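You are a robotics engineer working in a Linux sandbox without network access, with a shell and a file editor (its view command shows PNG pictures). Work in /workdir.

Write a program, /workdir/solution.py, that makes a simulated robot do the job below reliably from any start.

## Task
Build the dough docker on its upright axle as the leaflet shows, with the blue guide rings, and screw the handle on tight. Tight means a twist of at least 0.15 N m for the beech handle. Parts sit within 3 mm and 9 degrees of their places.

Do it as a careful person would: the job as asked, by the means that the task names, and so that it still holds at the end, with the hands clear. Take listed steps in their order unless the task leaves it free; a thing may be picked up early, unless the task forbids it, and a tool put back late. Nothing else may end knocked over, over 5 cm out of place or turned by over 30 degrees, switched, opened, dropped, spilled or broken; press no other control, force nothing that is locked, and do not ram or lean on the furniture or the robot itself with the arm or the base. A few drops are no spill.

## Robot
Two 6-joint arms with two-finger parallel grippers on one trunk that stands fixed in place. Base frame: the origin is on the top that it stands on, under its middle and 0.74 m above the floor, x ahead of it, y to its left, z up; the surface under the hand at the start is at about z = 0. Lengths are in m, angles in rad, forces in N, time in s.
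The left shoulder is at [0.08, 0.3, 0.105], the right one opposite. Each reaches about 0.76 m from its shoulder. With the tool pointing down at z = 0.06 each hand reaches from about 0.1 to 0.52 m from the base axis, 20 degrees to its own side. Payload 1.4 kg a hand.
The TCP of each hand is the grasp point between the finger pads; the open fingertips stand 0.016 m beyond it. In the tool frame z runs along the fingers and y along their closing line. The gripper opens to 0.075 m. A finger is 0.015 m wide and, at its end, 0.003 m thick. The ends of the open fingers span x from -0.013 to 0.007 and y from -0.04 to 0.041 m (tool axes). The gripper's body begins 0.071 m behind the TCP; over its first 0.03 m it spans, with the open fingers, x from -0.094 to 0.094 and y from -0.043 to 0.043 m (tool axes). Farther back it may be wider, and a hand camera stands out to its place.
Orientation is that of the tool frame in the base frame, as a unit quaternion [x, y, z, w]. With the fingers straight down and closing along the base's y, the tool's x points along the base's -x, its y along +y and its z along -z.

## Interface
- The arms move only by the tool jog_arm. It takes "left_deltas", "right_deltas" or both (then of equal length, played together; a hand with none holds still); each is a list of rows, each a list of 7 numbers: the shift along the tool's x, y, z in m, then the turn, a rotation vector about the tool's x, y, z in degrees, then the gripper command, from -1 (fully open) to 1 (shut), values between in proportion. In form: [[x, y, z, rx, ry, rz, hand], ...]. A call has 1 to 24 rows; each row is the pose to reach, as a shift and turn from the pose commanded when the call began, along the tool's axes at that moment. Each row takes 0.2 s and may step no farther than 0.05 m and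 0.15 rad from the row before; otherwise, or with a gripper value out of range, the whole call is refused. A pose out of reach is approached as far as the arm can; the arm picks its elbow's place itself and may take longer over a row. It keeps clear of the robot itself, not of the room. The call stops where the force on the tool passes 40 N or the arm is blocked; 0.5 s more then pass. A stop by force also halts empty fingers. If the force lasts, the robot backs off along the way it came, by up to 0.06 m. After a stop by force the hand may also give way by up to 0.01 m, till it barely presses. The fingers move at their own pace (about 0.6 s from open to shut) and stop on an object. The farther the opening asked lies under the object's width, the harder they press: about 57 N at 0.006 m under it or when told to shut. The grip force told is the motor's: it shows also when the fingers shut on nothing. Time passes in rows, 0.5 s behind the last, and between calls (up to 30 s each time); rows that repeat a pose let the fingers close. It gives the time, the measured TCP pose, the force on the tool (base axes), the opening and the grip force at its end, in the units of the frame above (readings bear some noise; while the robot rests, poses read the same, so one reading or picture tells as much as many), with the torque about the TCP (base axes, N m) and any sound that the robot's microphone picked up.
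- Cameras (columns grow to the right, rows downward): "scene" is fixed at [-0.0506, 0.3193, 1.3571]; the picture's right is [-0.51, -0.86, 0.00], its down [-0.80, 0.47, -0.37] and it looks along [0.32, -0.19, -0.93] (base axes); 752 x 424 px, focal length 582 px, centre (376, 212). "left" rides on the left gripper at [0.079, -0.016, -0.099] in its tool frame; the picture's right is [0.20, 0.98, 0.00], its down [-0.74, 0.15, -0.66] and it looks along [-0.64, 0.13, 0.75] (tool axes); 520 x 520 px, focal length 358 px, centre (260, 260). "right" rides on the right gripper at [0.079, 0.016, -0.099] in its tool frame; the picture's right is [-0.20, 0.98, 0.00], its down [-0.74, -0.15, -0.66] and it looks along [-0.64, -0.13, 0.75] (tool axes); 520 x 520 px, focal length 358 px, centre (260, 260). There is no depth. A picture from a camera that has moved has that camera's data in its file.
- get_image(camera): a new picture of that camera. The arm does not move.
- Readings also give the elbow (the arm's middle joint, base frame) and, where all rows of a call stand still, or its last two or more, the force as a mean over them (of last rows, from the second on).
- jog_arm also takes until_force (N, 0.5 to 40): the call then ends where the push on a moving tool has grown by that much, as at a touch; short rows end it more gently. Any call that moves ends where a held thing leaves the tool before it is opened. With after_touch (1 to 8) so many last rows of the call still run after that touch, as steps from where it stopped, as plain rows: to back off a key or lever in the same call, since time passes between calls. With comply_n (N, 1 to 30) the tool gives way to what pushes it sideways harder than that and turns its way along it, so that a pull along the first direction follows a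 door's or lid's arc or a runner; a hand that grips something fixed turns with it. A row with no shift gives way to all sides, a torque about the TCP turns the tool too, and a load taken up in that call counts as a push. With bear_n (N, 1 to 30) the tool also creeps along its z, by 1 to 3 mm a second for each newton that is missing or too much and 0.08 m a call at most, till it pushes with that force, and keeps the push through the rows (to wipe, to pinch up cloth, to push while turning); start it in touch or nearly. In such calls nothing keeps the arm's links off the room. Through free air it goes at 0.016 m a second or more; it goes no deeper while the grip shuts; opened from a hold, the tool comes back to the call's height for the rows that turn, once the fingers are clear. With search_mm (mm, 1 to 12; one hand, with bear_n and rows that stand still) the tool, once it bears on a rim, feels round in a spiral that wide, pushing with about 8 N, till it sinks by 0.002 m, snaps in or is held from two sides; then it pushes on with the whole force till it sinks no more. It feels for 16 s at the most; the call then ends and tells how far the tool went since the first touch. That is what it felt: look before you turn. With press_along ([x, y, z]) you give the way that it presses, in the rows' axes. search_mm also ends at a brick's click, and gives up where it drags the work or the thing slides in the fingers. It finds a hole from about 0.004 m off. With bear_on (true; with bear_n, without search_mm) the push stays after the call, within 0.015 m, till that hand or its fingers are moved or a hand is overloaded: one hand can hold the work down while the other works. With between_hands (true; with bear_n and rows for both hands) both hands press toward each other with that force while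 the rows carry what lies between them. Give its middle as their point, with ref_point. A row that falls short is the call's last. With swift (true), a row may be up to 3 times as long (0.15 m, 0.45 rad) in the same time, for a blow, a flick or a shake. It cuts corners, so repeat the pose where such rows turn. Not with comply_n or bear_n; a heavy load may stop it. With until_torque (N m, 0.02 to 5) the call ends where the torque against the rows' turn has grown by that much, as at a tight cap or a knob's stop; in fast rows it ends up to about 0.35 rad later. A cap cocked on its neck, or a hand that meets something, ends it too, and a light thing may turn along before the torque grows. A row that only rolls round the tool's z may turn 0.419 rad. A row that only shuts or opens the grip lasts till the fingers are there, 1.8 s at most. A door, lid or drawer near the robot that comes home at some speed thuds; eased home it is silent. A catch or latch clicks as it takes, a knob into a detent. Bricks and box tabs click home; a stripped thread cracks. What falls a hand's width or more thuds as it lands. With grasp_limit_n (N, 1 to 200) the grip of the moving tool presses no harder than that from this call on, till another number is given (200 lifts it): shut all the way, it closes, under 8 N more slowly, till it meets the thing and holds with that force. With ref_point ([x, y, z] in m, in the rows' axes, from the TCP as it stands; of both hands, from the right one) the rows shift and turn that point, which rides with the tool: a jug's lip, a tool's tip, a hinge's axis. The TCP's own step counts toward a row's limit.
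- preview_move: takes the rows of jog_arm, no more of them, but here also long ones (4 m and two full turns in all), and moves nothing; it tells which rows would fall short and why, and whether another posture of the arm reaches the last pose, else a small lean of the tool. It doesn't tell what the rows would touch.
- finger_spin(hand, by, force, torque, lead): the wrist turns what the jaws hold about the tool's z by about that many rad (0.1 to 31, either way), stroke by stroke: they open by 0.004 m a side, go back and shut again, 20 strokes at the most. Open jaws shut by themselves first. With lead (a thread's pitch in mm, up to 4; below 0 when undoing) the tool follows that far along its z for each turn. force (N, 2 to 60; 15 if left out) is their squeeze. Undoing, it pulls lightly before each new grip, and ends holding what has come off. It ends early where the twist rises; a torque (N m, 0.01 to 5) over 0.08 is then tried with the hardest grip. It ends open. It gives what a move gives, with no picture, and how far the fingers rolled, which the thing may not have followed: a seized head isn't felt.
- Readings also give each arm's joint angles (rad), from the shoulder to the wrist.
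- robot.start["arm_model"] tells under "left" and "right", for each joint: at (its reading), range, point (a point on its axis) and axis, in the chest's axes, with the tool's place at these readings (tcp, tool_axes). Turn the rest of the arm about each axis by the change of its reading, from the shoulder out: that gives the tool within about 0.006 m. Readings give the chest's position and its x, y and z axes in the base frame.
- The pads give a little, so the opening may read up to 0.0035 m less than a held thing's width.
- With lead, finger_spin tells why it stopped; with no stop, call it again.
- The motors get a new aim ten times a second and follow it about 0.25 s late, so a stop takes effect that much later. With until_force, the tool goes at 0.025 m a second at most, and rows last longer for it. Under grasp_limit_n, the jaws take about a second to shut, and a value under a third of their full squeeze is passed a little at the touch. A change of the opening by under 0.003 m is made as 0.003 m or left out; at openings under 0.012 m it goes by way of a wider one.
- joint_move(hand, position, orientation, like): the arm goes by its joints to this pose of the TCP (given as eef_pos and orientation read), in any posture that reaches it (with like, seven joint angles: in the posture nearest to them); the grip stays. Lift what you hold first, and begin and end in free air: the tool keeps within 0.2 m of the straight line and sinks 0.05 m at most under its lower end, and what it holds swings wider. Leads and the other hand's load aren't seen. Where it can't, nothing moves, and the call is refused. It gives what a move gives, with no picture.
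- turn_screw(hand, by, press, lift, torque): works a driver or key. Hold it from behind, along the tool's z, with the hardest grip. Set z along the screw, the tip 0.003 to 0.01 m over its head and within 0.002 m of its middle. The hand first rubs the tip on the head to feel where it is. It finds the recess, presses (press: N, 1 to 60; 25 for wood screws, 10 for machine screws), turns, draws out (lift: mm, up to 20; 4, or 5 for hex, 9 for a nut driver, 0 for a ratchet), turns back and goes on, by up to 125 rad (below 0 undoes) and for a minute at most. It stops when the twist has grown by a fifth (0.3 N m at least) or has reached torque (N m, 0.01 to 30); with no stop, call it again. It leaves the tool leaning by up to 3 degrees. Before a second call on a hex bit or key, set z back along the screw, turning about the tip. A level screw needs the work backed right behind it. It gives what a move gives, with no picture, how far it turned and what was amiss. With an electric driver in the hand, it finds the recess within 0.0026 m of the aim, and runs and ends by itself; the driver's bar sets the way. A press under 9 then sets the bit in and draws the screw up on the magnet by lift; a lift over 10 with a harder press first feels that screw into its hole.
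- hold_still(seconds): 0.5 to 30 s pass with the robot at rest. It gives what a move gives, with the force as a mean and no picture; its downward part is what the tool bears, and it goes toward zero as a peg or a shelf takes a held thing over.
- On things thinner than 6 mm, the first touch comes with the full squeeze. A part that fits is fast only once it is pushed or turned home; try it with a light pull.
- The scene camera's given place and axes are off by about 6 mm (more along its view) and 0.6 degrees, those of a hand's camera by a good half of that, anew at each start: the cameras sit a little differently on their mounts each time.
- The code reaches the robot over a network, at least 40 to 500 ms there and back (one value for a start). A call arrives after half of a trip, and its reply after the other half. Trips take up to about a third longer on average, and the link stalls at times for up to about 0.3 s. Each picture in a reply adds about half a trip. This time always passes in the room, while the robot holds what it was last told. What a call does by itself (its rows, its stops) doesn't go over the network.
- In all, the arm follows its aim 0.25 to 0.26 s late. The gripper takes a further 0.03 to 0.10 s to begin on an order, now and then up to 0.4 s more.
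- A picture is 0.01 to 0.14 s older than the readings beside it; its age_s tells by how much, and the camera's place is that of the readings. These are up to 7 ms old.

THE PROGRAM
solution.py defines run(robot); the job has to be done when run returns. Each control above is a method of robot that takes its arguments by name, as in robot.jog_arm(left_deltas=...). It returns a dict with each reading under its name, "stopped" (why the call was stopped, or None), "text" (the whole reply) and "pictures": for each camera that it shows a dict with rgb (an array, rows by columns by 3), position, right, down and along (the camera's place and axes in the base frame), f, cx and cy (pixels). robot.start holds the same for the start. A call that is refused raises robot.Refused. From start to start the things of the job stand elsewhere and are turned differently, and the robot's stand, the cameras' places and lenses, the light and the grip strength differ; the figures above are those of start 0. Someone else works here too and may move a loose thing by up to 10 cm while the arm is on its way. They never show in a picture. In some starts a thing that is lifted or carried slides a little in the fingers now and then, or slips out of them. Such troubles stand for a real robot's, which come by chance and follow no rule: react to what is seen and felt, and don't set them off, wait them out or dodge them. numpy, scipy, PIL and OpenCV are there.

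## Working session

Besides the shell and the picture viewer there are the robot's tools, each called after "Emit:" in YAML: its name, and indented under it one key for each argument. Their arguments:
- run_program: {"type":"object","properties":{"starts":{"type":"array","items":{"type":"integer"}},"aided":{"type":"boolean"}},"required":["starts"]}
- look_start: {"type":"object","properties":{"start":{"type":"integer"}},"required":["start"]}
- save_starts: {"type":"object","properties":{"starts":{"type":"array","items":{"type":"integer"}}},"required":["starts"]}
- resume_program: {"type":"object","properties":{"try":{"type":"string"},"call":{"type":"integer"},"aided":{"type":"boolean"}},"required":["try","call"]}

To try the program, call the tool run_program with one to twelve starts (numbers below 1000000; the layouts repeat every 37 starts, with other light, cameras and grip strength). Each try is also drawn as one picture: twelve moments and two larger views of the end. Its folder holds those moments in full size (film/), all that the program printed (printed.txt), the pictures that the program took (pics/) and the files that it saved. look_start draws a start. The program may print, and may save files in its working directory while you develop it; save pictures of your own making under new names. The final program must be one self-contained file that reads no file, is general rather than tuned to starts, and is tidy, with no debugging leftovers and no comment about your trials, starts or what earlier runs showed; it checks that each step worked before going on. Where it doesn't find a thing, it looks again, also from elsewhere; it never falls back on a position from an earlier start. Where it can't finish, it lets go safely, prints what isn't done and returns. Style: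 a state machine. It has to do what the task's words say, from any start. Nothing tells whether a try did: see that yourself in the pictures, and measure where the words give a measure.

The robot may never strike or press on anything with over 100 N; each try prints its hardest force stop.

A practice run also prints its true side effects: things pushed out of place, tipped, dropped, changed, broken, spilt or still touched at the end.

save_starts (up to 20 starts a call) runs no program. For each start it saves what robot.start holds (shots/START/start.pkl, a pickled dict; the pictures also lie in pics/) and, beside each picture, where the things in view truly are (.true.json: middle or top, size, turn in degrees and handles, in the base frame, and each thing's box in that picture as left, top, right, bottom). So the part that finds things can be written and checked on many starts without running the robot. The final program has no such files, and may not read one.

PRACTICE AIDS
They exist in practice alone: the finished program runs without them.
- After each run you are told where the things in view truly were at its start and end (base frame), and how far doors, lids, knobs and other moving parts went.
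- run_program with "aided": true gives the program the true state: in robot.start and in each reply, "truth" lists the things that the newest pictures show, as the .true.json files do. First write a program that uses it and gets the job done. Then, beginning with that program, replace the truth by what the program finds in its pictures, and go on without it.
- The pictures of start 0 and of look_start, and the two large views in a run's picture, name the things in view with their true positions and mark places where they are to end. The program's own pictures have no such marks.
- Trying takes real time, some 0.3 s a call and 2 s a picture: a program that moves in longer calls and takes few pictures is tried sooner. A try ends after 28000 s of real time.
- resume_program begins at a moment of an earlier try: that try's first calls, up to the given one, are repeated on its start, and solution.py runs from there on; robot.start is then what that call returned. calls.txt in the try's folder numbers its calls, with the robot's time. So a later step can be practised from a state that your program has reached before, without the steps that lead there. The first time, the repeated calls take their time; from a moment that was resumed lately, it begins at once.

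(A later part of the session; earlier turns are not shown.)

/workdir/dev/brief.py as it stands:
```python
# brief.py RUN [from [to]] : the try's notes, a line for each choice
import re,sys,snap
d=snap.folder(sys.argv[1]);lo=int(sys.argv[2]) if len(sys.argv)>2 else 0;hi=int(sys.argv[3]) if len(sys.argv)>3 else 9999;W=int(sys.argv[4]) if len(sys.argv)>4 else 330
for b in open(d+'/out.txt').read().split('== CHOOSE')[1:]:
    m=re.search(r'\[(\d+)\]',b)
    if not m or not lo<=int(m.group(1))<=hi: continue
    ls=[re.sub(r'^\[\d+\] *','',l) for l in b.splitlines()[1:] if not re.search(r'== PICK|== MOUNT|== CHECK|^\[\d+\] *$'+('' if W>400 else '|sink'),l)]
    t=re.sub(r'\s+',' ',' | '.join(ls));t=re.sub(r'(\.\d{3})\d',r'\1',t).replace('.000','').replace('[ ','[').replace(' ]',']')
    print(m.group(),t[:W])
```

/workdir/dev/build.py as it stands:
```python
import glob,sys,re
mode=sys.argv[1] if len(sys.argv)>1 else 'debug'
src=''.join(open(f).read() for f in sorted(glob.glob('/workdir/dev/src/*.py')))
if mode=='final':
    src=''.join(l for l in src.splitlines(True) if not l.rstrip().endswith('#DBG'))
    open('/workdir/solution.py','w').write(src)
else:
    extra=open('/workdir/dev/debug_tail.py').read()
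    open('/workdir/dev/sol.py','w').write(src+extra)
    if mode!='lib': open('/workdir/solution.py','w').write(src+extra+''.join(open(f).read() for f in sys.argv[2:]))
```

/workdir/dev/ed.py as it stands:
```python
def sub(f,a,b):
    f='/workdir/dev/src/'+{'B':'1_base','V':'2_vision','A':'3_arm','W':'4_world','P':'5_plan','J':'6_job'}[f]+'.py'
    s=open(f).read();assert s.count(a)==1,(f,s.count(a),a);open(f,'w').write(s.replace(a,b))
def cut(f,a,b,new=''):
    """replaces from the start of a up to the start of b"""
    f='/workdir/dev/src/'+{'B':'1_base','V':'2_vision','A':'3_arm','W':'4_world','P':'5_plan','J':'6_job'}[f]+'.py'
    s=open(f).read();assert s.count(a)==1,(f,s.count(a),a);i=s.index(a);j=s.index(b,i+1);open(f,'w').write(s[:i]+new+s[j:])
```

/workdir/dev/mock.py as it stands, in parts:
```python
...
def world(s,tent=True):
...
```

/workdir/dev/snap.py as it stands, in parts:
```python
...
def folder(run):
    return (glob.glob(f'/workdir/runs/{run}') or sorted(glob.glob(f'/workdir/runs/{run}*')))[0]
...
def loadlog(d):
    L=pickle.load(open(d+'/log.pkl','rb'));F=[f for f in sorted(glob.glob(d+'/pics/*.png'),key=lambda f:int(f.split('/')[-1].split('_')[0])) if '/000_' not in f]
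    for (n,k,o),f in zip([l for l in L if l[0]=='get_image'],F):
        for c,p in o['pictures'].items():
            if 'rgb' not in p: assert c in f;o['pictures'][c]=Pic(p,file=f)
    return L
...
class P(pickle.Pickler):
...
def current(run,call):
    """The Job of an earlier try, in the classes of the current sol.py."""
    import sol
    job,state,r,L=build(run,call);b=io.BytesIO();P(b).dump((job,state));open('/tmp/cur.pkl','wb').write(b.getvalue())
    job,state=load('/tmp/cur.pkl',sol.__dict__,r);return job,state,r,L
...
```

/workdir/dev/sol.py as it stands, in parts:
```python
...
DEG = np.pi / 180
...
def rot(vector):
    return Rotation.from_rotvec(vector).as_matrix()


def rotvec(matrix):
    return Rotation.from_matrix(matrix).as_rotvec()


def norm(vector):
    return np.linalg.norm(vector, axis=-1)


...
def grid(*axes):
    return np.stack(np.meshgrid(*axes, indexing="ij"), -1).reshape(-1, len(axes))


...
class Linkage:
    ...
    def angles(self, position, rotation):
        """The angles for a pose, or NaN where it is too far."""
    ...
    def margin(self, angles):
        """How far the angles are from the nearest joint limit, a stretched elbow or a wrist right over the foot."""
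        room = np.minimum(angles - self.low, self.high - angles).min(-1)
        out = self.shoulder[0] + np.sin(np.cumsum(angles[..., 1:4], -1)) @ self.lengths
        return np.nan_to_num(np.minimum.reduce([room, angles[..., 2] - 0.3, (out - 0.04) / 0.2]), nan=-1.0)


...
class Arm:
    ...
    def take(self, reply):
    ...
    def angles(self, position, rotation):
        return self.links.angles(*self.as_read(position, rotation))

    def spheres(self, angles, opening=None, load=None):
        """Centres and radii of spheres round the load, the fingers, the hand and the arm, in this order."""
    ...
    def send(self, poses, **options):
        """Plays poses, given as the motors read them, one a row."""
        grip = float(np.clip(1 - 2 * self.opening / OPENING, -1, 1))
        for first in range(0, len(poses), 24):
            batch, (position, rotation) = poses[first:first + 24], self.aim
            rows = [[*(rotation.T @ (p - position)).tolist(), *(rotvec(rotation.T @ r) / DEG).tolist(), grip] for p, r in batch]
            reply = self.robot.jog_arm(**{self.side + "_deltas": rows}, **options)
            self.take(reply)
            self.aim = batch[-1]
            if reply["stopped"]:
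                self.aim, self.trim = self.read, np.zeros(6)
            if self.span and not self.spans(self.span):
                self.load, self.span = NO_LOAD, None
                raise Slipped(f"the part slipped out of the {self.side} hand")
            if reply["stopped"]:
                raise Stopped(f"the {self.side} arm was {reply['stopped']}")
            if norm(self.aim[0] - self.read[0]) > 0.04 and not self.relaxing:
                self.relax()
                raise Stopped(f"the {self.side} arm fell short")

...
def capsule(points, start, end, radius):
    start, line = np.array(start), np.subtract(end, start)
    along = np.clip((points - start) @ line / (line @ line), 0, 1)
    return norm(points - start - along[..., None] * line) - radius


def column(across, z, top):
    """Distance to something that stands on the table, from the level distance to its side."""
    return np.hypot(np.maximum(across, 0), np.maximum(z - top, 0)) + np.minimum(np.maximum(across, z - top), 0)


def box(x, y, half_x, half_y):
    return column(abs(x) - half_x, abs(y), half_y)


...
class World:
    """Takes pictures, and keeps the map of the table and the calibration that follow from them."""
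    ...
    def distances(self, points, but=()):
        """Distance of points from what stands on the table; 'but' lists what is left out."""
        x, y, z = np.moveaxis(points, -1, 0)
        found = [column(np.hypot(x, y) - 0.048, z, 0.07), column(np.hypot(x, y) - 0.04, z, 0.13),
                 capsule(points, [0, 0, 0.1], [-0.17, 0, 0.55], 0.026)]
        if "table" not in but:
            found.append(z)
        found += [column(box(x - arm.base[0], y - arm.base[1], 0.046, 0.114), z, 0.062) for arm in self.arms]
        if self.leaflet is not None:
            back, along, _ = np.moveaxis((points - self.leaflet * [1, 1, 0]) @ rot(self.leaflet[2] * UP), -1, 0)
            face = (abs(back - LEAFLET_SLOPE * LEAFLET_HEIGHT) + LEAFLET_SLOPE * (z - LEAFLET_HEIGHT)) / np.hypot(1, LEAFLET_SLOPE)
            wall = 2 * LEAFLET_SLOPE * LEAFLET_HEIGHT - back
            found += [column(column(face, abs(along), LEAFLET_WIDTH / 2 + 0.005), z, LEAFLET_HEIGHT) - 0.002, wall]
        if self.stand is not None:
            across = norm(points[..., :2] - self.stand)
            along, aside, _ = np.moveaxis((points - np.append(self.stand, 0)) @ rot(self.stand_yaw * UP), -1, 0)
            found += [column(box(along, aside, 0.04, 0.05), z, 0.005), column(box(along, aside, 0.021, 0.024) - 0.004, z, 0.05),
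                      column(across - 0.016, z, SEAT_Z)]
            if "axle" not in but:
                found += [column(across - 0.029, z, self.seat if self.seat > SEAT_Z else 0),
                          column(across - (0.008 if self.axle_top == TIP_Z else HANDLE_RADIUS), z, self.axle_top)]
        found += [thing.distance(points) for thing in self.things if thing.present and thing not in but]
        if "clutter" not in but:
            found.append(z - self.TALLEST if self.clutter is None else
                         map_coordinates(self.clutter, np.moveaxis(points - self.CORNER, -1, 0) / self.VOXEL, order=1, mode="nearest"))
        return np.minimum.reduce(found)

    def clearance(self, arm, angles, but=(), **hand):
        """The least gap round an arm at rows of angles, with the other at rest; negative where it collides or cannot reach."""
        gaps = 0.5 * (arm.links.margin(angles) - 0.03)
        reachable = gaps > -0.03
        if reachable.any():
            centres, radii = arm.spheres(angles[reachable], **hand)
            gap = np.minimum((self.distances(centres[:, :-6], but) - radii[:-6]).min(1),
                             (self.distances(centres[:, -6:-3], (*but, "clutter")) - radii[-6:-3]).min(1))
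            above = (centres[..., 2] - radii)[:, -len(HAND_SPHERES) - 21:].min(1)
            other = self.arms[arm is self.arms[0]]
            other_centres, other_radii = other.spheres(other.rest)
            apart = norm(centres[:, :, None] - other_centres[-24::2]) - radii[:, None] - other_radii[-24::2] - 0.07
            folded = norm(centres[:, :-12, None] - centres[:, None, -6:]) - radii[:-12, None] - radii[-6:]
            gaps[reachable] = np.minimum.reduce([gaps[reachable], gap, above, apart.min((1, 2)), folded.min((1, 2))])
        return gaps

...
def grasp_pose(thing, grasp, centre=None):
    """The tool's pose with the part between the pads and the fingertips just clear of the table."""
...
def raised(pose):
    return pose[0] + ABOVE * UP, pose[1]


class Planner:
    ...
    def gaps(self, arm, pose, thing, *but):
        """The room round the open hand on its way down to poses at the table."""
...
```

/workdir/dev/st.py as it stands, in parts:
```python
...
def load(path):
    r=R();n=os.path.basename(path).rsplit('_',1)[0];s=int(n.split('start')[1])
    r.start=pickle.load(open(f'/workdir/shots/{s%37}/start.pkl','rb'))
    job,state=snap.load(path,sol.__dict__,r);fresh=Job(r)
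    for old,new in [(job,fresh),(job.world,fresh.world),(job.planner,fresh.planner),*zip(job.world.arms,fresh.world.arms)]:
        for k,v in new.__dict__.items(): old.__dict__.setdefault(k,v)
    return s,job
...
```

```bash
cd /workdir/dev; cat > t61.py <<'E'
import sys,snap,numpy as np
from sol import *
np.set_printoptions(precision=1,suppress=True,linewidth=200)
d=snap.folder(sys.argv[1]);L=snap.loadlog(d);lo,hi=int(sys.argv[2]),int(sys.argv[3]);side=sys.argv[4]
s=L[0][2];aim=np.array(s[side+'_eef_pos']),Rotation.from_quat(s[side+'_orientation']).as_matrix()
for i,(n,k,o) in enumerate(L[1:],1):
    if n!='jog_arm' or side+'_deltas' not in k: continue
    row=np.array(k[side+'_deltas'][-1]);aim=aim[0]+aim[1]@row[:3],aim[1]@rot(row[3:6]*DEG)
    read=np.array(o[side+'_eef_pos']),Rotation.from_quat(o[side+'_orientation']).as_matrix()
    odd=[l for l in o['text'].splitlines() if 'reach' in l]
    if lo<=i<=hi: print(i,len(k[side+'_deltas']),'aim',aim[0]*1e3,'read-aim',(read[0]-aim[0])*1e3,rotvec(read[1]@aim[1].T)/DEG,'F',np.array(o[side+'_force']),o['stopped'],odd[0][55:] if odd else '')
    if o['stopped']: aim=read
E
python build.py lib; python t61.py 020_start150 248 275 left;  python t61.py 020_start150 300 322 left; python t61.py 020_start150 358 366 left
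```

```text
248 1 aim [255.  377.9 229.4] read-aim [-1.9 -0.6  0. ] [0.1 0.1 0.2] F [-1.5  1.6 -2.9] None 
249 5 aim [255.8 378.2 212.3] read-aim [-2.  -0.2 -0.8] [0.1 0.3 0.3] F [0.8 0.1 2.2] None 
250 6 aim [255.2 378.  168. ] read-aim [-1.9 -0.9  1.7] [0.1 0.3 0.2] F [1.  0.8 2.4] None 
251 3 aim [255.2 378.  168. ] read-aim [-2.  -0.7  1.6] [-0.   0.2  0.1] F [-0.6 -1.   1.3] None 
252 4 aim [255.9 378.3 221.4] read-aim [-2.2  0.8 -1.1] [0.2 0.2 0.4] F [-1.1 -1.2 -3.7] None 
254 3 aim [256.7 378.5 276. ] read-aim [-2.3  0.5 -1.4] [0.2 0.1 0.3] F [-1.  -0.7 -3.9] None 
255 7 aim [139.9 375.  124.8] read-aim [ 1.   2.4 -0.3] [ 0.5 -0.1  0.2] F [ 2.4 -0.7  2.6] None 
256 2 aim [147.1 373.   65.7] read-aim [-5.9  3.1 30.9] [0.2 0.  0. ] F [-1.4  2.5  2.5] None n: row 2 (row 2: the arm would meet the robot's body; short by 0.031 m and 0.0 rad)
258 2 aim [147.9 373.1  50. ] read-aim [-6.8  2.9 46.5] [ 0.2 -0.   0. ] F [-0.4  1.6  2.3] None n: row 1 (row 1: the arm would meet the robot's body; short by 0.007 m and 0.0 rad)
259 2 aim [141.1 376.   96.5] read-aim [-6.5  0.3 42.8] [0.1 0.2 0.1] F [ 0.3 -3.8 -4.3] None 
260 3 aim [141.1 376.   96.5] read-aim [-6.7  0.7 42.8] [0.1 0.2 0.2] F [ 0.8 -2.2 -1.6] None 
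261 2 aim [134.4 376.7 139.3] read-aim [-1.1  0.2 10.5] [ 0.1  0.1 -0.1] F [ 0.5 -2.  -1.8] None n: row 1 (row 1: joint 4 at its end (1 is at the shoulder); short by 0.011 m and 0.0 rad)
262 3 aim [134.4 376.7 139.3] read-aim [-1.1  0.2 10.5] [ 0.  -0.  -0.1] F [ 0.2 -1.5 -2.8] None 
263 13 aim [160.1 473.2 330. ] read-aim [-1.6  1.   9.7] [-0.7  0.4 -0.8] F [ 1.7 -1.2 -5.6] None 
264 13 aim [149.9 372.7  70.4] read-aim [ 1.7  5.9 13.6] [ 0.8 -0.6 -0.4] F [0.9 2.4 0.6] None 
266 2 aim [149.1 372.5  54.3] read-aim [ 0.7  4.3 13.8] [ 0.6 -0.4 -0.4] F [-0.2  1.   1.3] None 
267 3 aim [146.8 366.9  30. ] read-aim [ 1.   4.2 14.3] [ 0.4 -0.2 -0.3] F [-0.3  0.5  1.2] None 
269 1 aim [147.3 367.9  19.2] read-aim [ 0.8  3.6 14.4] [ 0.3  0.1 -0.3] F [2.3 2.8 0.3] None 
270 1 aim [146.9 367.6  12.7] read-aim [ 1.1  2.9 13. ] [ 0.2 -0.3 -0.3] F [1.  0.8 2.4] None 
271 1 aim [147.  368.7   8.3] read-aim [ 1.8  2.6 14. ] [ 0.1 -0.2 -0.4] F [ 0.5 -0.5  2.1] None 
272 3 aim [147.  368.7   8.3] read-aim [ 1.8  2.6 13.7] [ 0.1 -0.2 -0.4] F [0.8 1.1 0.5] None 
273 4 aim [148.8 370.8  57.7] read-aim [ 1.3  1.1 10.1] [-0.1  0.1 -0.4] F [-2.  -1.7 -2.1] None 
274 4 aim [180.9 460.   95. ] read-aim [-0.9 -0.3 12.4] [ 0.  -0.  -0.4] F [-2.2 -4.2 -2. ] None 
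275 6 aim [281.5 533.8  72.7] read-aim [-1.6  2.2 14.2] [ 0.9 -0.1 -0.4] F [-3.  -4.   0.3] None 
300 3 aim [256.5 377.7 266.6] read-aim [-0.1  1.  11.1] [ 0.2 -0.4 -0.5] F [-2.6 -0.1 -5.6] None 
301 22 aim [114.2 134.3  94.7] read-aim [-0.5  3.7 14.1] [ 0.4 -0.   0.4] F [1.6 0.6 1.1] None 
302 2 aim [114.2 134.3  64.7] read-aim [-0.3  3.4 12.9] [ 0.4 -0.1  0. ] F [ 1.4 -1.   1.9] None 
304 2 aim [114.5 133.8  51.8] read-aim [-0.2  4.3 13.8] [ 0.1 -0.2 -0. ] F [-0.7  0.1  1.2] None 
305 3 aim [113.3 132.5  27.3] read-aim [ 1.   2.4 14.2] [-0.  -0.3  0.1] F [0.2 2.5 0.1] None 
307 1 aim [112.4 132.9  17. ] read-aim [ 1.1  2.8 13.7] [ 0.2 -0.2  0.2] F [ 1.  -1.9  2.3] None 
308 1 aim [111.  134.4   9.2] read-aim [ 1.4  2.7 14. ] [ 0.1 -0.5  0.2] F [ 0.2 -0.2  1.9] None 
309 1 aim [110.6 134.6   4.5] read-aim [ 1.3  2.5 17.6] [ 0.1 -0.6  0.1] F [1.7 1.4 1.8] None n: row 1 (row 1: the arm would meet the robot's body; short by 0.003 m and 0.0 rad)
310 1 aim [110.1 135.7   3.5] read-aim [ 1.8  1.4 18.6] [-0.  -0.7  0. ] F [1.1 0.4 2. ] None 
311 3 aim [114.7 133.   67.6] read-aim [-0.8  4.3 12.4] [ 0.6  0.3 -0.4] F [-3.1 -0.4 -3.3] None 
312 3 aim [114.7 133.   67.6] read-aim [-0.8  4.2 12.5] [ 0.6  0.3 -0.4] F [-0.9 -0.5 -1.6] None 
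313 2 aim [114.7 133.   97.6] read-aim [ 0.8  2.3 13.6] [ 0.1 -0.1 -0.3] F [-0.8  0.6 -3.6] None 
314 24 aim [212.3 436.4 297.4] read-aim [ 1.   0.6 14.3] [ 0.1 -0.1 -0.7] F [-1.   0.2 -6.6] None 
315 4 aim [160.1 473.2 330. ] read-aim [-2.   1.9 15.6] [ 0.3 -0.2 -0.2] F [ 1.6 -1.6  0.7] None 
316 6 aim [212.1 468.9 346. ] read-aim [ 0.5 -0.4 17.2] [-0.4 -0.5  0. ] F [-1.4  1.6  2.3] None 
317 19 aim [113.3 132.2  65.6] read-aim [ 1.8  0.2 18.3] [-0.3 -0.4 -0.3] F [ 0.5 -0.4  1.7] None 
319 2 aim [112.2 131.9  52.1] read-aim [ 1.9 -0.8 18. ] [-0.5 -0.3 -0.2] F [0.1 0.5 2.2] None 
320 3 aim [109.4 135.9  23.8] read-aim [ 1.7 -0.8 16.5] [-0.1 -0.5 -0.3] F [0.2 0.7 1.4] None 
322 1 aim [109.5 134.2  14.8] read-aim [ 1.9 -0.4 16.2] [ 0.1 -0.4 -0.2] F [ 1.9 -3.6  2.9] None 
358 3 aim [267.6  97.9  -0.8] read-aim [ 2.8 -0.1 18.2] [-0.3 -0.4 -0.4] F [-1.1  2.   0.9] None 
359 4 aim [270.4  95.3  47.8] read-aim [-1.7  3.7 10.9] [ 0.6  0.2 -0.5] F [ 0.6  0.8 -4.8] None 
360 14 aim [254.3 377.8 277.5] read-aim [ 0.7 -0.5 13.2] [-0.3  0.3  0. ] F [-2.  -1.3 -5.2] None 
361 2 aim [254.1 377.7 262.3] read-aim [-1.2 -0.1 16.3] [-0.3  0.4  0.1] F [1.2 0.4 2.4] None 
362 3 aim [254.3 377.7 235.2] read-aim [ 1.1  1.4 15.6] [-0.3  0.2 -0. ] F [2.  0.4 3.9] None 
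364 1 aim [254.  377.  232.5] read-aim [ 0.2  0.8 15.9] [-0.1  0.3  0. ] F [0.8 1.5 3.5] None 
365 1 aim [253.8 376.9 227.3] read-aim [ 1.2  1.4 16.4] [-0.1  0.3  0.1] F [2.5 0.9 4.3] None 
366 1 aim [254.7 376.9 224.3] read-aim [ 1.5  1.4 15.8] [-0.2  0.2  0.1] F [2.6 0.6 5.4] None 
```

```bash
cd /workdir/runs; grep -h TEXT 01[4-9]*/out.txt 020*/out.txt | sed -E 's/^\[[0-9]+\] //; s/row [0-9]+/row N/g; s/[0-9]+\.[0-9]+/X/g' | cut -c1-190 | sort | uniq -c | sort -rn | head -20; grep -c "out of reach" 01[4-9]*/out.txt 020*/out.txt | grep -v ":0"; cd ../dev; grep -l selfcol *.py
```

```text
      3 TEXT ["left hand out of reach, approached as far as the arm can: row N (row N: the arm would meet the robot's body; short by X m and X rad)"]
      2 TEXT ['stopped in row N (left hand): the held thing left the tool; the commanded pose is now the measured one']
      1 TEXT ['the left forearm leant on something, up to 6 N']
      1 TEXT ['the left forearm leant on something, up to 15 N']
      1 TEXT ['left hand out of reach, approached as far as the arm can: row N (row N: joint 4 at its end (1 is at the shoulder); short by X m and X rad)']
      1 TEXT ["left hand out of reach, approached as far as the arm can: row N (row N: the arm can't take that pose from this posture; short by X m and X rad)"]
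020_start150/out.txt:4
020_start169/out.txt:1
t22.py
```

```bash
cd /workdir/dev; cat t22.py | head -40; grep -n "out of reach" -B3 -A6 ../runs/020_start169/out.txt | cut -c1-220; cat > t62.py <<'E'
import glob,pickle,re
for d in sorted(glob.glob('/workdir/runs/01[2-9]*')):
    try: L=pickle.load(open(d+'/log.pkl','rb'))
    except Exception as e: continue
    for i,(n,k,o) in enumerate(L):
        for l in o.get('text','').splitlines():
            if 'out of reach' in l or 'leant' in l: print(d[14:],i,l[:5],l[55:],o[l.split()[0]+'_eef_pos'] if 'reach' in l else l)
    del L
E
python t62.py | head -40
```

```text
import pickle,re,sol,collections
from sol import *
class R: pass
D=[]
for s in (0,1):
    L=pickle.load(open(f'../runs/018_start{s}/log.pkl','rb'));r=R();r.start=L[0][2];w=World(r);arm=w.arms[0]
    P=pickle.load(open(f'../runs/018_start{s}/prev.pkl','rb'))
    why=collections.Counter()
    for A,t,_ in P:
        if t is None: D.append((A[-1],0,''));why['ok']+=1;continue
        m=re.search(r'\(row (\d+): ([^;]*)',t);k=int(m.group(1))-1;why[m.group(2)]+=1
        D.append((A[k],1,m.group(2)))
        if k>0: D.append((A[k-1],0,''))
    print(why)
A=np.array([d[0] for d in D]);bad=np.array([d[1] for d in D])>0;whys=np.array([d[2] for d in D])
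pickle.dump((A,bad,whys),open('selfcol.pkl','wb'))
pos,Rm,pts=arm.links.chain(A)
c,rad=arm.spheres(A,opening=OPENING)
print(arm.base,arm.links.shoulder,arm.links.lengths,arm.links.wrist)
def stat(name,v):
    q=[0,2,10,50,90,98,100]
    print(name,'ok',np.percentile(v[~bad],q).round(3),'bad',np.percentile(v[bad],q).round(3))
stat('elbow',A[:,2]/DEG)
folded=(norm(c[:, :-12, None] - c[:, None, -6:]) - rad[:-12, None] - rad[-6:]).min((1,2))
stat('folded',folded)
stat('dist',(w.distances(c[:,:-6],('table','clutter'))-rad[:-6]).min(1))
stat('wrist r',norm(pts[:,3,:2]-arm.base[:2]))
stat('wrist z',pts[:,3,2])
stat('end r',norm(pts[:,2,:2]-arm.base[:2]))
stat('end z',pts[:,2,2])
keep=(whys=='')|(whys=="the arm would meet the robot's body")
A,bad,c=A[keep],bad[keep],c[keep]
x,y,z=np.moveaxis(c,-1,0);b=arm.base
bodies={'foot':column(np.hypot(x,y)-0.048,z,0.07),'post':column(np.hypot(x,y)-0.04,z,0.13),'pole':capsule(c,[0,0,0.1],[-0.17,0,0.55],0.026),
 'base':column(np.hypot(x-b[0],y-b[1])-0.042,z,0.08),'plate':column(box(x-b[0],y-b[1],0.04,0.105),z,0.008)}
for k in range(6): bodies[f'upper{k}']=norm(c-c[:,-6+k][:,None])-rad[-6+k]
n=len(rad)
groups={'tips':range(0,8),'finger':range(8,14),'body':range(14,23),'motor6':range(23,25),'bracket':range(25,28),'cam':[28],'motor5':[29],'wrist':[30],'end':[31],'fore':[32,33]}
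expl=np.zeros(len(A),bool)
res=[]
241-[572]  stroke 1380 [-0.3  1.8 -0.7] [24.4, (24.4, 0.07), (24.4, 0.1), (24.4, 0.08), (24.4, 0.07)]
242-[580]  stroke 1440 [-0.7  0.6  0.5] [24.4, (24.4, 0.08), (24.4, 0.09), (24.4, 0.16), (24.4, 0.35)]
243-[585]  stroke 1455 [-0.5  1.  -0.2] [24.6, (25.6, 0.74)]
244:[586] TEXT ["left hand out of reach, approached as far as the arm can: row 1 (row 1: the arm can't take that pose from this posture; short by 0.0 m and 0.052 rad)"]
245-[590] == FINISH []
246-[593] cpu 34.1438 MB 306
015_start0 153 left  n: row 1 (row 1: the arm can't take that pose from this posture; short by 0.0 m and 0.052 rad) [0.3495, 0.0267, 0.2598]
016_start15 182 left  n: row 1 (row 1: the arm would meet the robot's body; short by 0.007 m and 0.0 rad) [0.2013, 0.3363, 0.0247]
016_start15 183 left  n: row 1 (row 1: the arm would meet the robot's body; short by 0.01 m and 0.0 rad) [0.2013, 0.3363, 0.0247]
016_start2 44 left  n: row 1 (row 1: the arm would meet the robot's body; short by 0.007 m and 0.0 rad) [0.1113, 0.1342, 0.0292]
016_start2 45 left  n: row 1 (row 1: the arm would meet the robot's body; short by 0.01 m and 0.0 rad) [0.1113, 0.1342, 0.0291]
016_start2 61 left  n: row 1 (row 1: the arm would meet the robot's body; short by 0.007 m and 0.0 rad) [0.1113, 0.1387, 0.0264]
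016_start21 309 left  n: row 1 (row 1: the arm would meet the robot's body; short by 0.008 m and 0.0 rad) [0.1035, 0.4424, 0.0354]
016_start21 310 left  n: row 1 (row 1: the arm would meet the robot's body; short by 0.011 m and 0.017 rad) [0.1035, 0.4423, 0.0353]
016_start21 348 left  n: row 1 (row 1: the arm would meet the robot's body; short by 0.006 m and 0.0 rad) [0.1057, 0.4337, 0.0371]
016_start21 349 left  n: row 1 (row 1: the arm would meet the robot's body; short by 0.005 m and 0.0 rad) [0.1054, 0.4339, 0.037]
016_start3 121 left  n: row 1 (row 1: the arm would meet the robot's body; short by 0.005 m and 0.0 rad) [0.1361, 0.07, 0.0313]
016_start3 122 left  n: row 1 (row 1: the arm would meet the robot's body; short by 0.008 m and 0.017 rad) [0.1362, 0.0695, 0.0309]
016_start32 196 left  n: row 1 (row 1: the arm would meet the robot's body; short by 0.003 m and 0.0 rad) [0.0743, 0.1364, 0.0227]
016_start32 197 left  n: row 1 (row 1: the arm would meet the robot's body; short by 0.007 m and 0.0 rad) [0.0743, 0.1365, 0.0226]
016_start32 203 left  n: row 4 (row 4: joint 4 at its end (1 is at the shoulder); short by 0.007 m and 0.017 rad) [0.1723, 0.381, 0.4255]
019_start118 318 left  n: row 15 (row 15: the arm would meet the robot's body; short by 0.003 m and 0.017 rad) [0.1426, 0.2549, 0.0734]
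019_start126 40 the l  the left forearm leant on something, up to 15 N
019_start126 41 the l  the left forearm leant on something, up to 6 N
019_start143 440 right an: row 1 (row 1: the arm would meet the robot's body; short by 0.003 m and 0.0 rad) [0.0899, -0.0467, 0.0388]
```

```bash
cd /workdir/dev; cat > t62.py <<'E'
import glob,pickle,re
from sol import *
np.set_printoptions(precision=3,suppress=True,linewidth=200)
class R: pass
names=['tip']*8+['finger']*6+['body']*9+['motor6']*2+['bracket']*3+['cam','motor5','wrist','end','fore','fore','fore','elbow']+['upper']*5
for d in sorted(glob.glob('/workdir/runs/01[6-9]*')+glob.glob('/workdir/runs/020*')):
    try: L=pickle.load(open(d+'/log.pkl','rb'))
    except Exception as e: continue
    for i,(n,k,o) in enumerate(L):
        for l in o.get('text','').splitlines():
            if 'robot\'s body' in l:
                r=R();r.start=L[0][2];w=World(r);arm=w.arms[l[0]=='r'];arm.take(o);A=arm.read_angles[None]
                c,rad=arm.spheres(A,opening=arm.width);c=c[0];x,y,z=c.T;b=arm.base
                bodies={'foot':column(np.hypot(x,y)-0.048,z,0.07),'post':column(np.hypot(x,y)-0.04,z,0.13),'pole':capsule(c,[0,0,0.1],[-0.17,0,0.55],0.026),
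                  'base':column(box(x-b[0],y-b[1],0.046,0.114),z,0.062),'shoulder':norm(c-c[-1])-rad[-1],'upper':(norm(c[:,None]-c[-5:-1])-rad[-5:-1]).min(1)}
                out=[]
                for nm,g in bodies.items():
                    g=(g-rad)[:(-12 if nm=='upper' else -9 if nm=='shoulder' else -6)];j=g.argmin()
                    if g[j]<0.06: out.append(f'{nm}-{names[j]} {g[j]*1e3:.0f} {c[j]}')
                print(d[14:],i,arm.read[0],(A[0]/DEG).round(),out)
    del L
E
python t62.py | cut -c1-330
```

```text
016_start15 182 [0.201 0.336 0.025] [ -0. -48. 144.  60.  22.  37.] ['base-cam -10 [0.116 0.234 0.071]', 'shoulder-bracket -3 [0.118 0.26  0.091]', 'upper-bracket 41 [0.118 0.26  0.091]']
016_start15 183 [0.201 0.336 0.025] [ -1. -47. 144.  60.  22.  37.] ['base-cam -10 [0.116 0.234 0.071]', 'shoulder-bracket -3 [0.119 0.26  0.091]', 'upper-bracket 41 [0.119 0.26  0.091]']
016_start2 44 [0.111 0.134 0.029] [-83. -40. 141.  53.  18.  30.] ['post-finger 60 [0.093 0.066 0.116]', 'base-cam -8 [0.01  0.22  0.076]', 'shoulder-bracket 9 [0.036 0.217 0.096]', 'upper-bracket 52 [0.036 0.217 0.096]']
016_start2 45 [0.111 0.134 0.029] [-83. -40. 141.  52.  18.  30.] ['post-finger 60 [0.093 0.066 0.116]', 'base-cam -8 [0.01  0.22  0.076]', 'shoulder-bracket 9 [0.036 0.217 0.096]', 'upper-bracket 52 [0.036 0.217 0.096]']
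016_start2 61 [0.111 0.139 0.026] [-83. -39. 141.  53.  18.  30.] ['base-cam -8 [0.009 0.222 0.076]', 'shoulder-bracket 7 [0.036 0.219 0.096]', 'upper-bracket 50 [0.036 0.219 0.096]']
016_start21 309 [0.103 0.442 0.035] [ 89. -37. 137.  69. -28. -68.] ['base-tip -5 [0.115 0.407 0.055]', 'shoulder-body 16 [0.084 0.402 0.112]', 'upper-body 53 [0.084 0.402 0.112]']
016_start21 310 [0.103 0.442 0.035] [ 89. -37. 137.  69. -28. -68.] ['base-tip -5 [0.115 0.407 0.055]', 'shoulder-body 16 [0.084 0.402 0.111]', 'upper-body 53 [0.084 0.402 0.111]']
016_start21 348 [0.106 0.434 0.037] [ 88. -38. 136.  71. -28. -68.] ['base-tip -3 [0.117 0.398 0.058]', 'shoulder-body 11 [0.086 0.396 0.114]', 'upper-body 47 [0.086 0.396 0.114]']
016_start21 349 [0.105 0.434 0.037] [ 89. -38. 136.  71. -28. -68.] ['base-tip -4 [0.116 0.399 0.058]', 'shoulder-body 11 [0.086 0.396 0.114]', 'upper-body 47 [0.086 0.396 0.114]']
016_start3 121 [0.136 0.07  0.031] [-71. -25. 136.  36.  -2.  -3.] ['foot-finger 45 [0.093 0.043 0.099]', 'post-finger 39 [0.091 0.02  0.121]', 'pole-finger 55 [0.091 0.02  0.121]', 'base-cam -11 [0.083 0.194 0.074]', 'shoulder-cam 23 [0.083 0.194 0.074]']
016_start3 122 [0.136 0.07  0.031] [-71. -25. 136.  35.  -2.  -3.] ['foot-finger 44 [0.093 0.042 0.099]', 'post-finger 39 [0.091 0.019 0.12 ]', 'pole-finger 55 [0.091 0.019 0.12 ]', 'base-cam -11 [0.084 0.193 0.074]', 'shoulder-cam 24 [0.084 0.193 0.074]']
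016_start32 196 [0.074 0.136 0.023] [-69. -30. 137.  60. -27. -52.] ['base-finger 1 [0.049 0.167 0.07 ]', 'shoulder-cam 13 [0.14  0.249 0.077]', 'upper-cam 54 [0.14  0.249 0.077]']
016_start32 197 [0.074 0.137 0.023] [-69. -30. 137.  60. -27. -52.] ['base-finger 0 [0.049 0.167 0.07 ]', 'shoulder-cam 13 [0.14  0.249 0.077]', 'upper-cam 54 [0.14  0.249 0.077]']Traceback (most recent call last):
  File "/workdir/dev/t62.py", line 12, in <module>
    r=R();r.start=L[0][2];w=World(r);arm=w.arms[l[0]=='r'];arm.take(o);A=arm.read_angles[None]
                                                           ~~~~~~~~^^^
  File "/workdir/dev/sol.py", line 516, in take
    self.read = np.array(reply[self.side + "_eef_pos"]), Rotation.from_quat(reply[self.side + "_orientation"]).as_matrix()
                         ~~~~~^^^^^^^^^^^^^^^^^^^^^^^^
KeyError: 'left_eef_pos'
```

```bash
cd /workdir/dev; sed -i "s/if 'robot\\\\'s body' in l:/if n=='jog_arm' and 'robot\\\\'s body' in l:/; s/01\[6-9\]/019/" t62.py; python t62.py | cut -c1-330
```

```text
019_start118 318 [0.143 0.255 0.073] [ -4.  -8. 120.  92.  -9.  19.] ['base-tip 19 [0.128 0.272 0.063]', 'shoulder-tip 16 [0.153 0.278 0.085]', 'upper-cam 20 [0.117 0.228 0.209]']
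019_start143 440 [ 0.09  -0.047  0.039] [103. -21. 136.  45. -16. 103.] ['foot-finger -9 [ 0.02  -0.047  0.077]', 'post-finger -6 [ 0.02  -0.047  0.077]', 'pole-motor5 11 [ 0.005 -0.066  0.197]', 'base-finger 37 [ 0.029 -0.135  0.048]']
020_start150 256 [0.141 0.376 0.097] [ 43. -39. 122.  90. -12. -54.] ['base-tip 31 [0.133 0.34  0.083]', 'shoulder-finger 6 [0.134 0.335 0.142]', 'upper-finger 28 [0.134 0.335 0.142]']
020_start150 258 [0.141 0.376 0.097] [ 43. -39. 122.  90. -12. -54.] ['base-tip 31 [0.133 0.34  0.083]', 'shoulder-finger 5 [0.134 0.335 0.142]', 'upper-finger 28 [0.134 0.335 0.142]']
020_start150 309 [0.112 0.137 0.022] [-57. -32. 138.  57. -27. -53.] ['base-finger 2 [0.08  0.165 0.067]', 'shoulder-cam 20 [0.152 0.263 0.07 ]']
```

```bash
cd /workdir/dev; python - <<'E'
from ed import *
sub(A,'''            self.take(reply)
            self.aim = batch[-1]
            if reply["stopped"]:
                self.aim, self.trim = self.read, np.zeros(6)
''','''            self.take(reply)
            self.aim, lag = batch[-1], norm(batch[-1][0] - self.read[0])
            if reset := reply["stopped"] or "out of reach" in reply["text"]:
                self.aim, self.trim = self.read, np.zeros(6)
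''')
sub(A,'''            if norm(self.aim[0] - self.read[0]) > 0.04 and not self.relaxing:
''','''            if lag > (0.015 if reset else 0.04) and not self.relaxing:
''')
sub(W,'''- radii[:-12, None] - radii[-6:]
''','''- radii[:-12, None] - radii[-6:] - 0.014
''')
sub(W,'''column(box(x - arm.base[0], y - arm.base[1], 0.046, 0.114), z, 0.062) for''','''column(box(x - arm.base[0], y - arm.base[1], 0.046, 0.114), z, 0.062) - 0.003 for''')
E
python brief.py 020_start116 0 9999 600 | tail -8; sed -n 1,60p ../runs/020_start116/out.txt | grep -E "things|builders|leaflet|plate|handle" | cut -c1-700
```

```text
[418] == SEARCH ['handle'] | handle [0.670 0.007 132.6] 0.980
[421] == SEARCH ['handle'] | handle [0.670 0.007 132.6] 0.980
[424] == SEARCH ['handle'] | handle [0.670 0.007 132.6] 0.980
[430] == SEARCH ['handle'] | handle [0.670 0.007 132.6] 0.980
[434] == SEARCH ['handle'] | handle [0.670 0.007 132.6] 0.980
[438] == SEARCH ['handle'] | handle [0.67 0.008 132.] 0.986
[441] == SEARCH ['handle'] | handle [0.67 0.008 132.] 0.986
[444] == SEARCH ['handle'] | == FINISH ['handle'] | cpu 66.187 MB 399
[7] plate [ 0.3531 -0.074  45.    ] 0.8568
[7] leaflet [ 0.3377  0.1976 45.56  ] 0.8964
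[21] plate [ 0.384 -0.084 45.48 ] 0.8367
[21] leaflet [ 0.3734  0.1842 45.96  ] 0.8987
[30] plate [ 0.3842 -0.0837 45.    ] 0.8468
[30] leaflet [ 0.3736  0.1854 46.36  ] 0.8316
[30] things left 32 [('blue ring', 3, [0.159, 0.024]), ('blue ring', 3, [0.601, -0.058]), ('red ring', 2, [0.235, 0.179]), ('red ring', 4, [0.623, -0.144]), ('wheel', 7, [0.291, -0.03]), ('wheel', 7, [0.247, -0.254]), ('wheel', 3, [0.444, -0.332]), ('wheel', 5, [0.538, -0.172]), ('spacer', 4, [0.264, 0.061]), ('spacer', 5, [0.314, 0.096]), ('spacer', 7, [0.369, 0.039]), ('collar', 5, [0.559, -0.003])] [ 1.  -0.1 -0.9 -1.5 -0.8  0.3  0.4  0.1  0.4 -1.5 -0.7 -0.7 -0.1  0.   0.7 -0.8  1.7 -0.8 -1.9 -0.9 -0.6  1. ]
[43] plate [ 0.3749 -0.0875 44.712 ] 0.8731
[43] leaflet [ 0.3622  0.184  45.    ] 0.8767
[52] plate [ 0.375  -0.0867 44.52  ] 0.8801
[52] leaflet [ 0.3662  0.1848 45.24  ] 0.8811
[52] things right 33 [('blue ring', 7, [0.151, 0.024]), ('blue ring', 5, [0.592, -0.062]), ('red ring', 4, [0.228, 0.177]), ('red ring', 5, [0.613, -0.148]), ('wheel', 11, [0.282, -0.033]), ('wheel', 8, [0.237, -0.256]), ('wheel', 6, [0.433, -0.336]), ('wheel', 7, [0.528, -0.175]), ('spacer', 8, [0.256, 0.059]), ('spacer', 9, [0.306, 0.094]), ('spacer', 11, [0.361, 0.036]), ('collar', 7, [0.55, -0.007])] [ 0.2  0.6  0.2  0.8 -0.8 -0.9 -0.3  0.8  0.4 -0.7 -1.3  1.6 -0.5 -0.1 -0.2 -2.3 -0.6  0.   2.5  0.1 -0.5  0.6]
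[73] plate [ 0.3753 -0.0861 44.52  ] 0.8791
[73] leaflet [ 0.3626  0.1855 44.84  ] 0.9100
[73] handle [  0.6355  -0.0182 126.7   ] 0.9000
[73] builders ['left', 'right'] [('blue ring', 43, [0.152, 0.024]), ('blue ring', 35, [0.592, -0.062]), ('red ring', 25, [0.228, 0.177]), ('red ring', 42, [0.613, -0.148]), ('wheel', 60, [0.282, -0.032]), ('wheel', 37, [0.238, -0.255]), ('wheel', 38, [0.433, -0.335]), ('wheel', 57, [0.528, -0.174]), ('spacer', 42, [0.256, 0.059]), ('spacer', 52, [0.306, 0.094]), ('spacer', 53, [0.361, 0.036]), ('collar', 34, [0.55, -0.007]), ('handle', 0, [0.635, -0.018])]Traceback (most recent call last):
  File "<stdin>", line 2, in <module>
NameError: name 'A' is not defined
```

```bash
cd /workdir/runs/020_start116; ls; ls film | head -20; cat printed.txt | tail -5
```

```text
calls.txt
film
film.png
keep.pkl
log.pkl
out.txt
pics
printed.txt
solution.py
00_0s.png
01_24s.png
02_64s.png
03_106s.png
04_160s.png
05_223s.png
06_279s.png
07_384s.png
08_526s.png
09_617s.png
10_686s.png
11_766s.png
pick: the jaws missed the handle
There is no handle to be had.
Not done: handle, screwing
```

```bash
cd /workdir/dev; cat ed.py; grep -n "plan right handle\|plan left handle" -A22 ../runs/020_start116/out.txt | cut -c1-200 | head -60
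```

```text
def sub(f,a,b):
    f='/workdir/dev/src/'+{'B':'1_base','V':'2_vision','A':'3_arm','W':'4_world','P':'5_plan','J':'6_job'}[f]+'.py'
    s=open(f).read();assert s.count(a)==1,(f,s.count(a),a);open(f,'w').write(s.replace(a,b))
def cut(f,a,b,new=''):
    """replaces from the start of a up to the start of b"""
    f='/workdir/dev/src/'+{'B':'1_base','V':'2_vision','A':'3_arm','W':'4_world','P':'5_plan','J':'6_job'}[f]+'.py'
    s=open(f).read();assert s.count(a)==1,(f,s.count(a),a);i=s.index(a);j=s.index(b,i+1);open(f,'w').write(s[:i]+new+s[j:])
198:[340] plan right handle [ 0.6355 -0.0182] [  0.   5. -36.] -6.2000 0.5959 None
199-[340] == PICK ['handle']
200-[344] handle [  0.6334  -0.0137 127.5   ] 0.9736
201-[347]  handle [1.  1.  0.7 0.2 0. ]
202-[349]    sink 0.0200 [-2.7  0.3 -6.6]
203-[350]  handle [1.  1.  0.7 0.2 0. ]
204-[353]    sink 0.0000 [-0.5 -0.8 -0.5]
205-[354]  shut 0.0000
206-[356] LOST handle [ 0.6334 -0.0137]
207-[356] TROUBLE the jaws missed the handle
208-[356] == RECOVER ['handle']
209-[359] == CHOOSE ['handle']
210-[359] == SEARCH ['handle']
211-[362] handle [  0.6716   0.0096 129.6562] 0.9251
212-[362] == CHOOSE ['handle']
213-[362] == SEARCH ['handle']
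214-[364] handle [  0.6704   0.0083 131.49  ] 0.9653
215-[364] == CHOOSE ['handle']
216-[364] == SEARCH ['handle']
217-[368] handle [  0.6717   0.0097 127.825 ] 0.9582
218-[368] == CHOOSE ['handle']
219-[368] == SEARCH ['handle']
220-[371] handle [  0.6705   0.0083 131.4   ] 0.9615
```

View /workdir/runs/020_start116/film/00_0s.png

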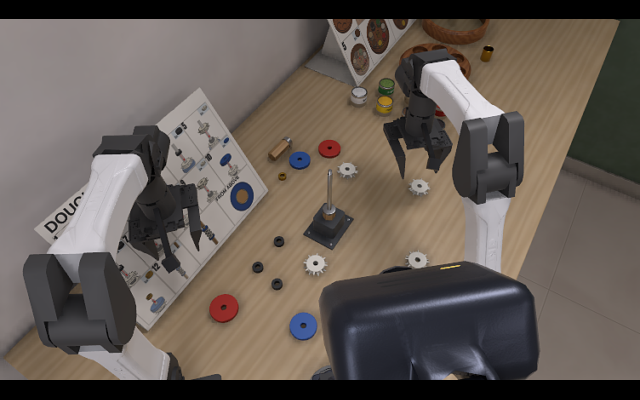

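```bash
cd /workdir/dev; python - <<'E'
from ed import *
sub('A','''            self.take(reply)
            self.aim = batch[-1]
            if reply["stopped"]:
                self.aim, self.trim = self.read, np.zeros(6)
''','''            self.take(reply)
            self.aim, lag = batch[-1], norm(batch[-1][0] - self.read[0])
            if reset := reply["stopped"] or "out of reach" in reply["text"]:
                self.aim, self.trim = self.read, np.zeros(6)
''')
sub('A','''            if norm(self.aim[0] - self.read[0]) > 0.04 and not self.relaxing:
''','''            if lag > (0.015 if reset else 0.04) and not self.relaxing:
''')
sub('W','''- radii[:-12, None] - radii[-6:]
''','''- radii[:-12, None] - radii[-6:] - 0.014
''')
sub('W','''column(box(x - arm.base[0], y - arm.base[1], 0.046, 0.114), z, 0.062) for''','''column(box(x - arm.base[0], y - arm.base[1], 0.046, 0.114), z, 0.062) - 0.003 for''')
E
python build.py lib; cat > t63.py <<'E'
import snap,sys,pickle,io,sol
from sol import *
job,state,r,L=snap.current(sys.argv[1],int(sys.argv[2]))
for v in job.world.views: v.rgb=None
snap.P(open(f'/tmp/st_{sys.argv[1]}.pkl','wb')).dump((job,state));print(state,r.i)
E
time python t63.py 020_start116 340; cat > t64.py <<'E'
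import snap,sys,sol
from sol import *
np.set_printoptions(precision=3,suppress=True,linewidth=200)
sys.modules['snapmod']=sol
import pickle
class U(pickle.Unpickler):
    def persistent_load(s,p): return None
job,state=U(open('/tmp/st_020_start116.pkl','rb')).load();w,pl=job.world,job.planner
h=[t for t in w.things if t.present and t.kind=='handle'][0]
G=grid([0,180],np.arange(-60,61,10),np.arange(-36,37,6))*DEG
for arm in w.arms:
    pose=grasp_pose(h,G);g=pl.gaps(arm,pose,h);m=np.minimum(arm.links.margin(arm.angles(*pose)),arm.links.margin(arm.angles(*raised(pose))))
    depth=((h.centre+0.008*h.axis-pose[0])*pose[1][...,2]).sum(1)
    for i in np.argsort(-g)[:40]:
        if m[i]>0: print(arm.side,G[i]/DEG,round(g[i]*1e3),round(m[i],2),round(depth[i]*1e3))
E
python t64.py
```

```text
CHOOSE 343
left [180.  40.  36.] -36 0.48 32
left [180.  40.  30.] -40 0.33 27
left [180.  40.  24.] -44 0.13 22
left [180.  60.   0.] -57 0.46 4
left [180.  50.  36.] -58 0.81 36
left [180.  50.  30.] -61 0.71 30
left [180.  60.   6.] -62 0.57 10
left [180.  60.  -6.] -63 0.41 10
left [180.  50.  24.] -63 0.59 25
left [180.  50.   6.] -63 0.15 10
left [180.  50.  18.] -65 0.47 20
left [180.  50.  12.] -66 0.33 15
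left [180.  60.  12.] -67 0.68 16
left [180.  60. -12.] -68 0.37 16
left [180.  60. -18.] -72 0.31 23
left [180.  60. -30.] -73 0.2 36
left [180.  60.  18.] -73 0.77 23
left [180.  60. -24.] -74 0.26 29
left [180.  60. -36.] -74 0.14 43
left [180.  60.  24.] -78 0.87 29
left [180.  60.  36.] -81 1.05 43
left [180.  60.  30.] -81 0.96 36
right [  0.  20. -36.] 22 0.2 27
right [  0.  10. -36.] 21 0.3 25
right [180.   0.  36.] 19 0.18 24
right [  0.   0. -36.] 9 0.36 24
right [180.  10.  36.] 5 0.35 25
right [  0. -10. -30.] -11 0.02 21
right [  0. -10. -36.] -12 0.41 25
right [180.  20.  36.] -13 0.43 27
right [  0. -20. -36.] -26 0.37 27
right [180.  30.  36.] -33 0.46 29
right [  0. -30. -36.] -37 0.25 29
right [180.  30.  30.] -42 0.08 25
right [  0. -40. -36.] -49 0.0 32
right [180.  40.  36.] -55 0.42 32
right [180.  40.  30.] -62 0.04 27
right [180.  50.  36.] -77 0.31 36
right [180.  60.  36.] -87 0.02 43
real	0m42.033s
user	0m46.764s
sys	0m1.192s
```

```bash
cd /workdir/dev; python brief.py 020_start155 0 9999 260 | tail -32 | head -12; grep -E "builders|leaflet|plate" ../runs/020_start155/out.txt | tail -3 | cut -c1-600; cat moved.py | head -20; cat lay.py | head -20
```

```text
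[195] plan left wheel [0.429 0.170] [342. 33. 0.] -10.200 -0.727 None | fit [-0.6 0. 0.4] 0.869 | fit [-0. 0.2 0.1] 0.773 | shut 0.053 | tip [0. -0.022] [0.1 -0.6] | peck [0. -0.022] [1. 0.4 12.7] | low [1.5 0.1 -0.4] | seat [-1. 0.1 -0.1] 0.690 0.894
[221] plan right spacer [0.602 -0.022] [12. 39. 0.] -9.700 0.836 None | fit [0.4 -0.2 -0.1] 0 | LOST spacer [0.602 -0.022]
[226] == SEARCH ['spacer']
[229] == SEARCH ['spacer']
[232] plan right spacer [0.499 -0.378] [108. 0. 0.] -6 None [0.19 -0. 0.] | fit [1.5 3.1 0.3] 0.152 | LOST spacer [0.499 -0.378]
[236] == SEARCH ['spacer']
[239] == SEARCH ['spacer']
[242] == SEARCH ['spacer']
[248] == SEARCH ['spacer']
[251] == SEARCH ['spacer']
[254] == SEARCH ['spacer']
[257] == SEARCH ['spacer']
[70] plate [0.3604 0.0325 0.2182] 0.9267
[70] leaflet [0.5335 0.2684 1.36  ] 0.9701
[70] builders ['left', 'right'] [('blue ring', 36, [0.459, -0.013]), ('red ring', 49, [0.44, 0.325]), ('wheel', 47, [0.354, 0.335]), ('wheel', 38, [0.197, 0.195]), ('wheel', 73, [0.43, 0.17]), ('spacer', 68, [0.366, -0.119]), ('collar', 31, [0.135, 0.251]), ('blue ring', 38, [0.287, -0.078]), ('spacer', 48, [0.255, 0.004]), ('spacer', 46, [0.603, -0.023]), ('red ring', 28, [0.488, -0.178]), ('wheel', 38, [0.193, -0.131]), ('handle', 0, [0.493, -0.09])]
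# moved.py runglob : where the true things changed their places, other than on the axle
import pickle,sys,glob,numpy as np
for d in sorted(glob.glob('/workdir/runs/'+sys.argv[1])):
    L=pickle.load(open(d+'/log.pkl','rb'));last={};print(d.split('/')[-1],end=': ')
    for i,(n,k,o) in enumerate(L):
        for t in o.get('truth') or []:
            if any(w in t['name'] for w in ('wheel','spacer','blue','collar','handle')) and len(sys.argv)<3: continue
            c=np.array(t['centre']);old=last.setdefault(t['name'],[])
            near=[p for p in old if np.linalg.norm(p[0]-c)<0.2]
            if not near: old.append([c,i]);continue
            p=min(near,key=lambda p:np.linalg.norm(p[0]-c))
            if np.linalg.norm(p[0]-c)>0.0025: print(f"{t['name']} {p[0]}->{c} in {p[1]}..{i};",end=' ');p[0]=c
            p[1]=i
    print()
import pickle,glob,json,numpy as np,os
KIND={'blue guide ring':'blue ring','red guide ring':'red ring','white studded wheel':'wheel','black spacer':'spacer','brass collar':'collar','beech handle':'handle'}
def gather():
    out={}
    for s in range(37):
        T={}
        def add(l):
            for t in l or []:
                if abs(t['foot_top_z'][0])<0.0015 or 'axle' in t['name']: T.setdefault((t['name'],tuple(t['centre'][:2])),t)
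        for k in (s,s+37):
            for f in glob.glob(f'/workdir/shots/{k}/pics/*.true.json'):
                j=json.load(open(f));add(j if isinstance(j,list) else j.get('things',j))
        for d in glob.glob('/workdir/runs/01[2-9]_start*')+glob.glob('/workdir/runs/0[2-9]*_start*'):
            if int(d.split('start')[-1])%37==s and os.path.exists(d+'/log.pkl') and not os.path.exists(d+'/state_in.pkl') and '015' not in d:
                L=pickle.load(open(d+'/log.pkl','rb'))
                for n,k,o in L[:30]: add(o.get('truth'))
        out[s]=list(T.values())
    pickle.dump(out,open('layouts.pkl','wb'))
if __name__=='__main__':
    gather();L=pickle.load(open('layouts.pkl','rb'))
```

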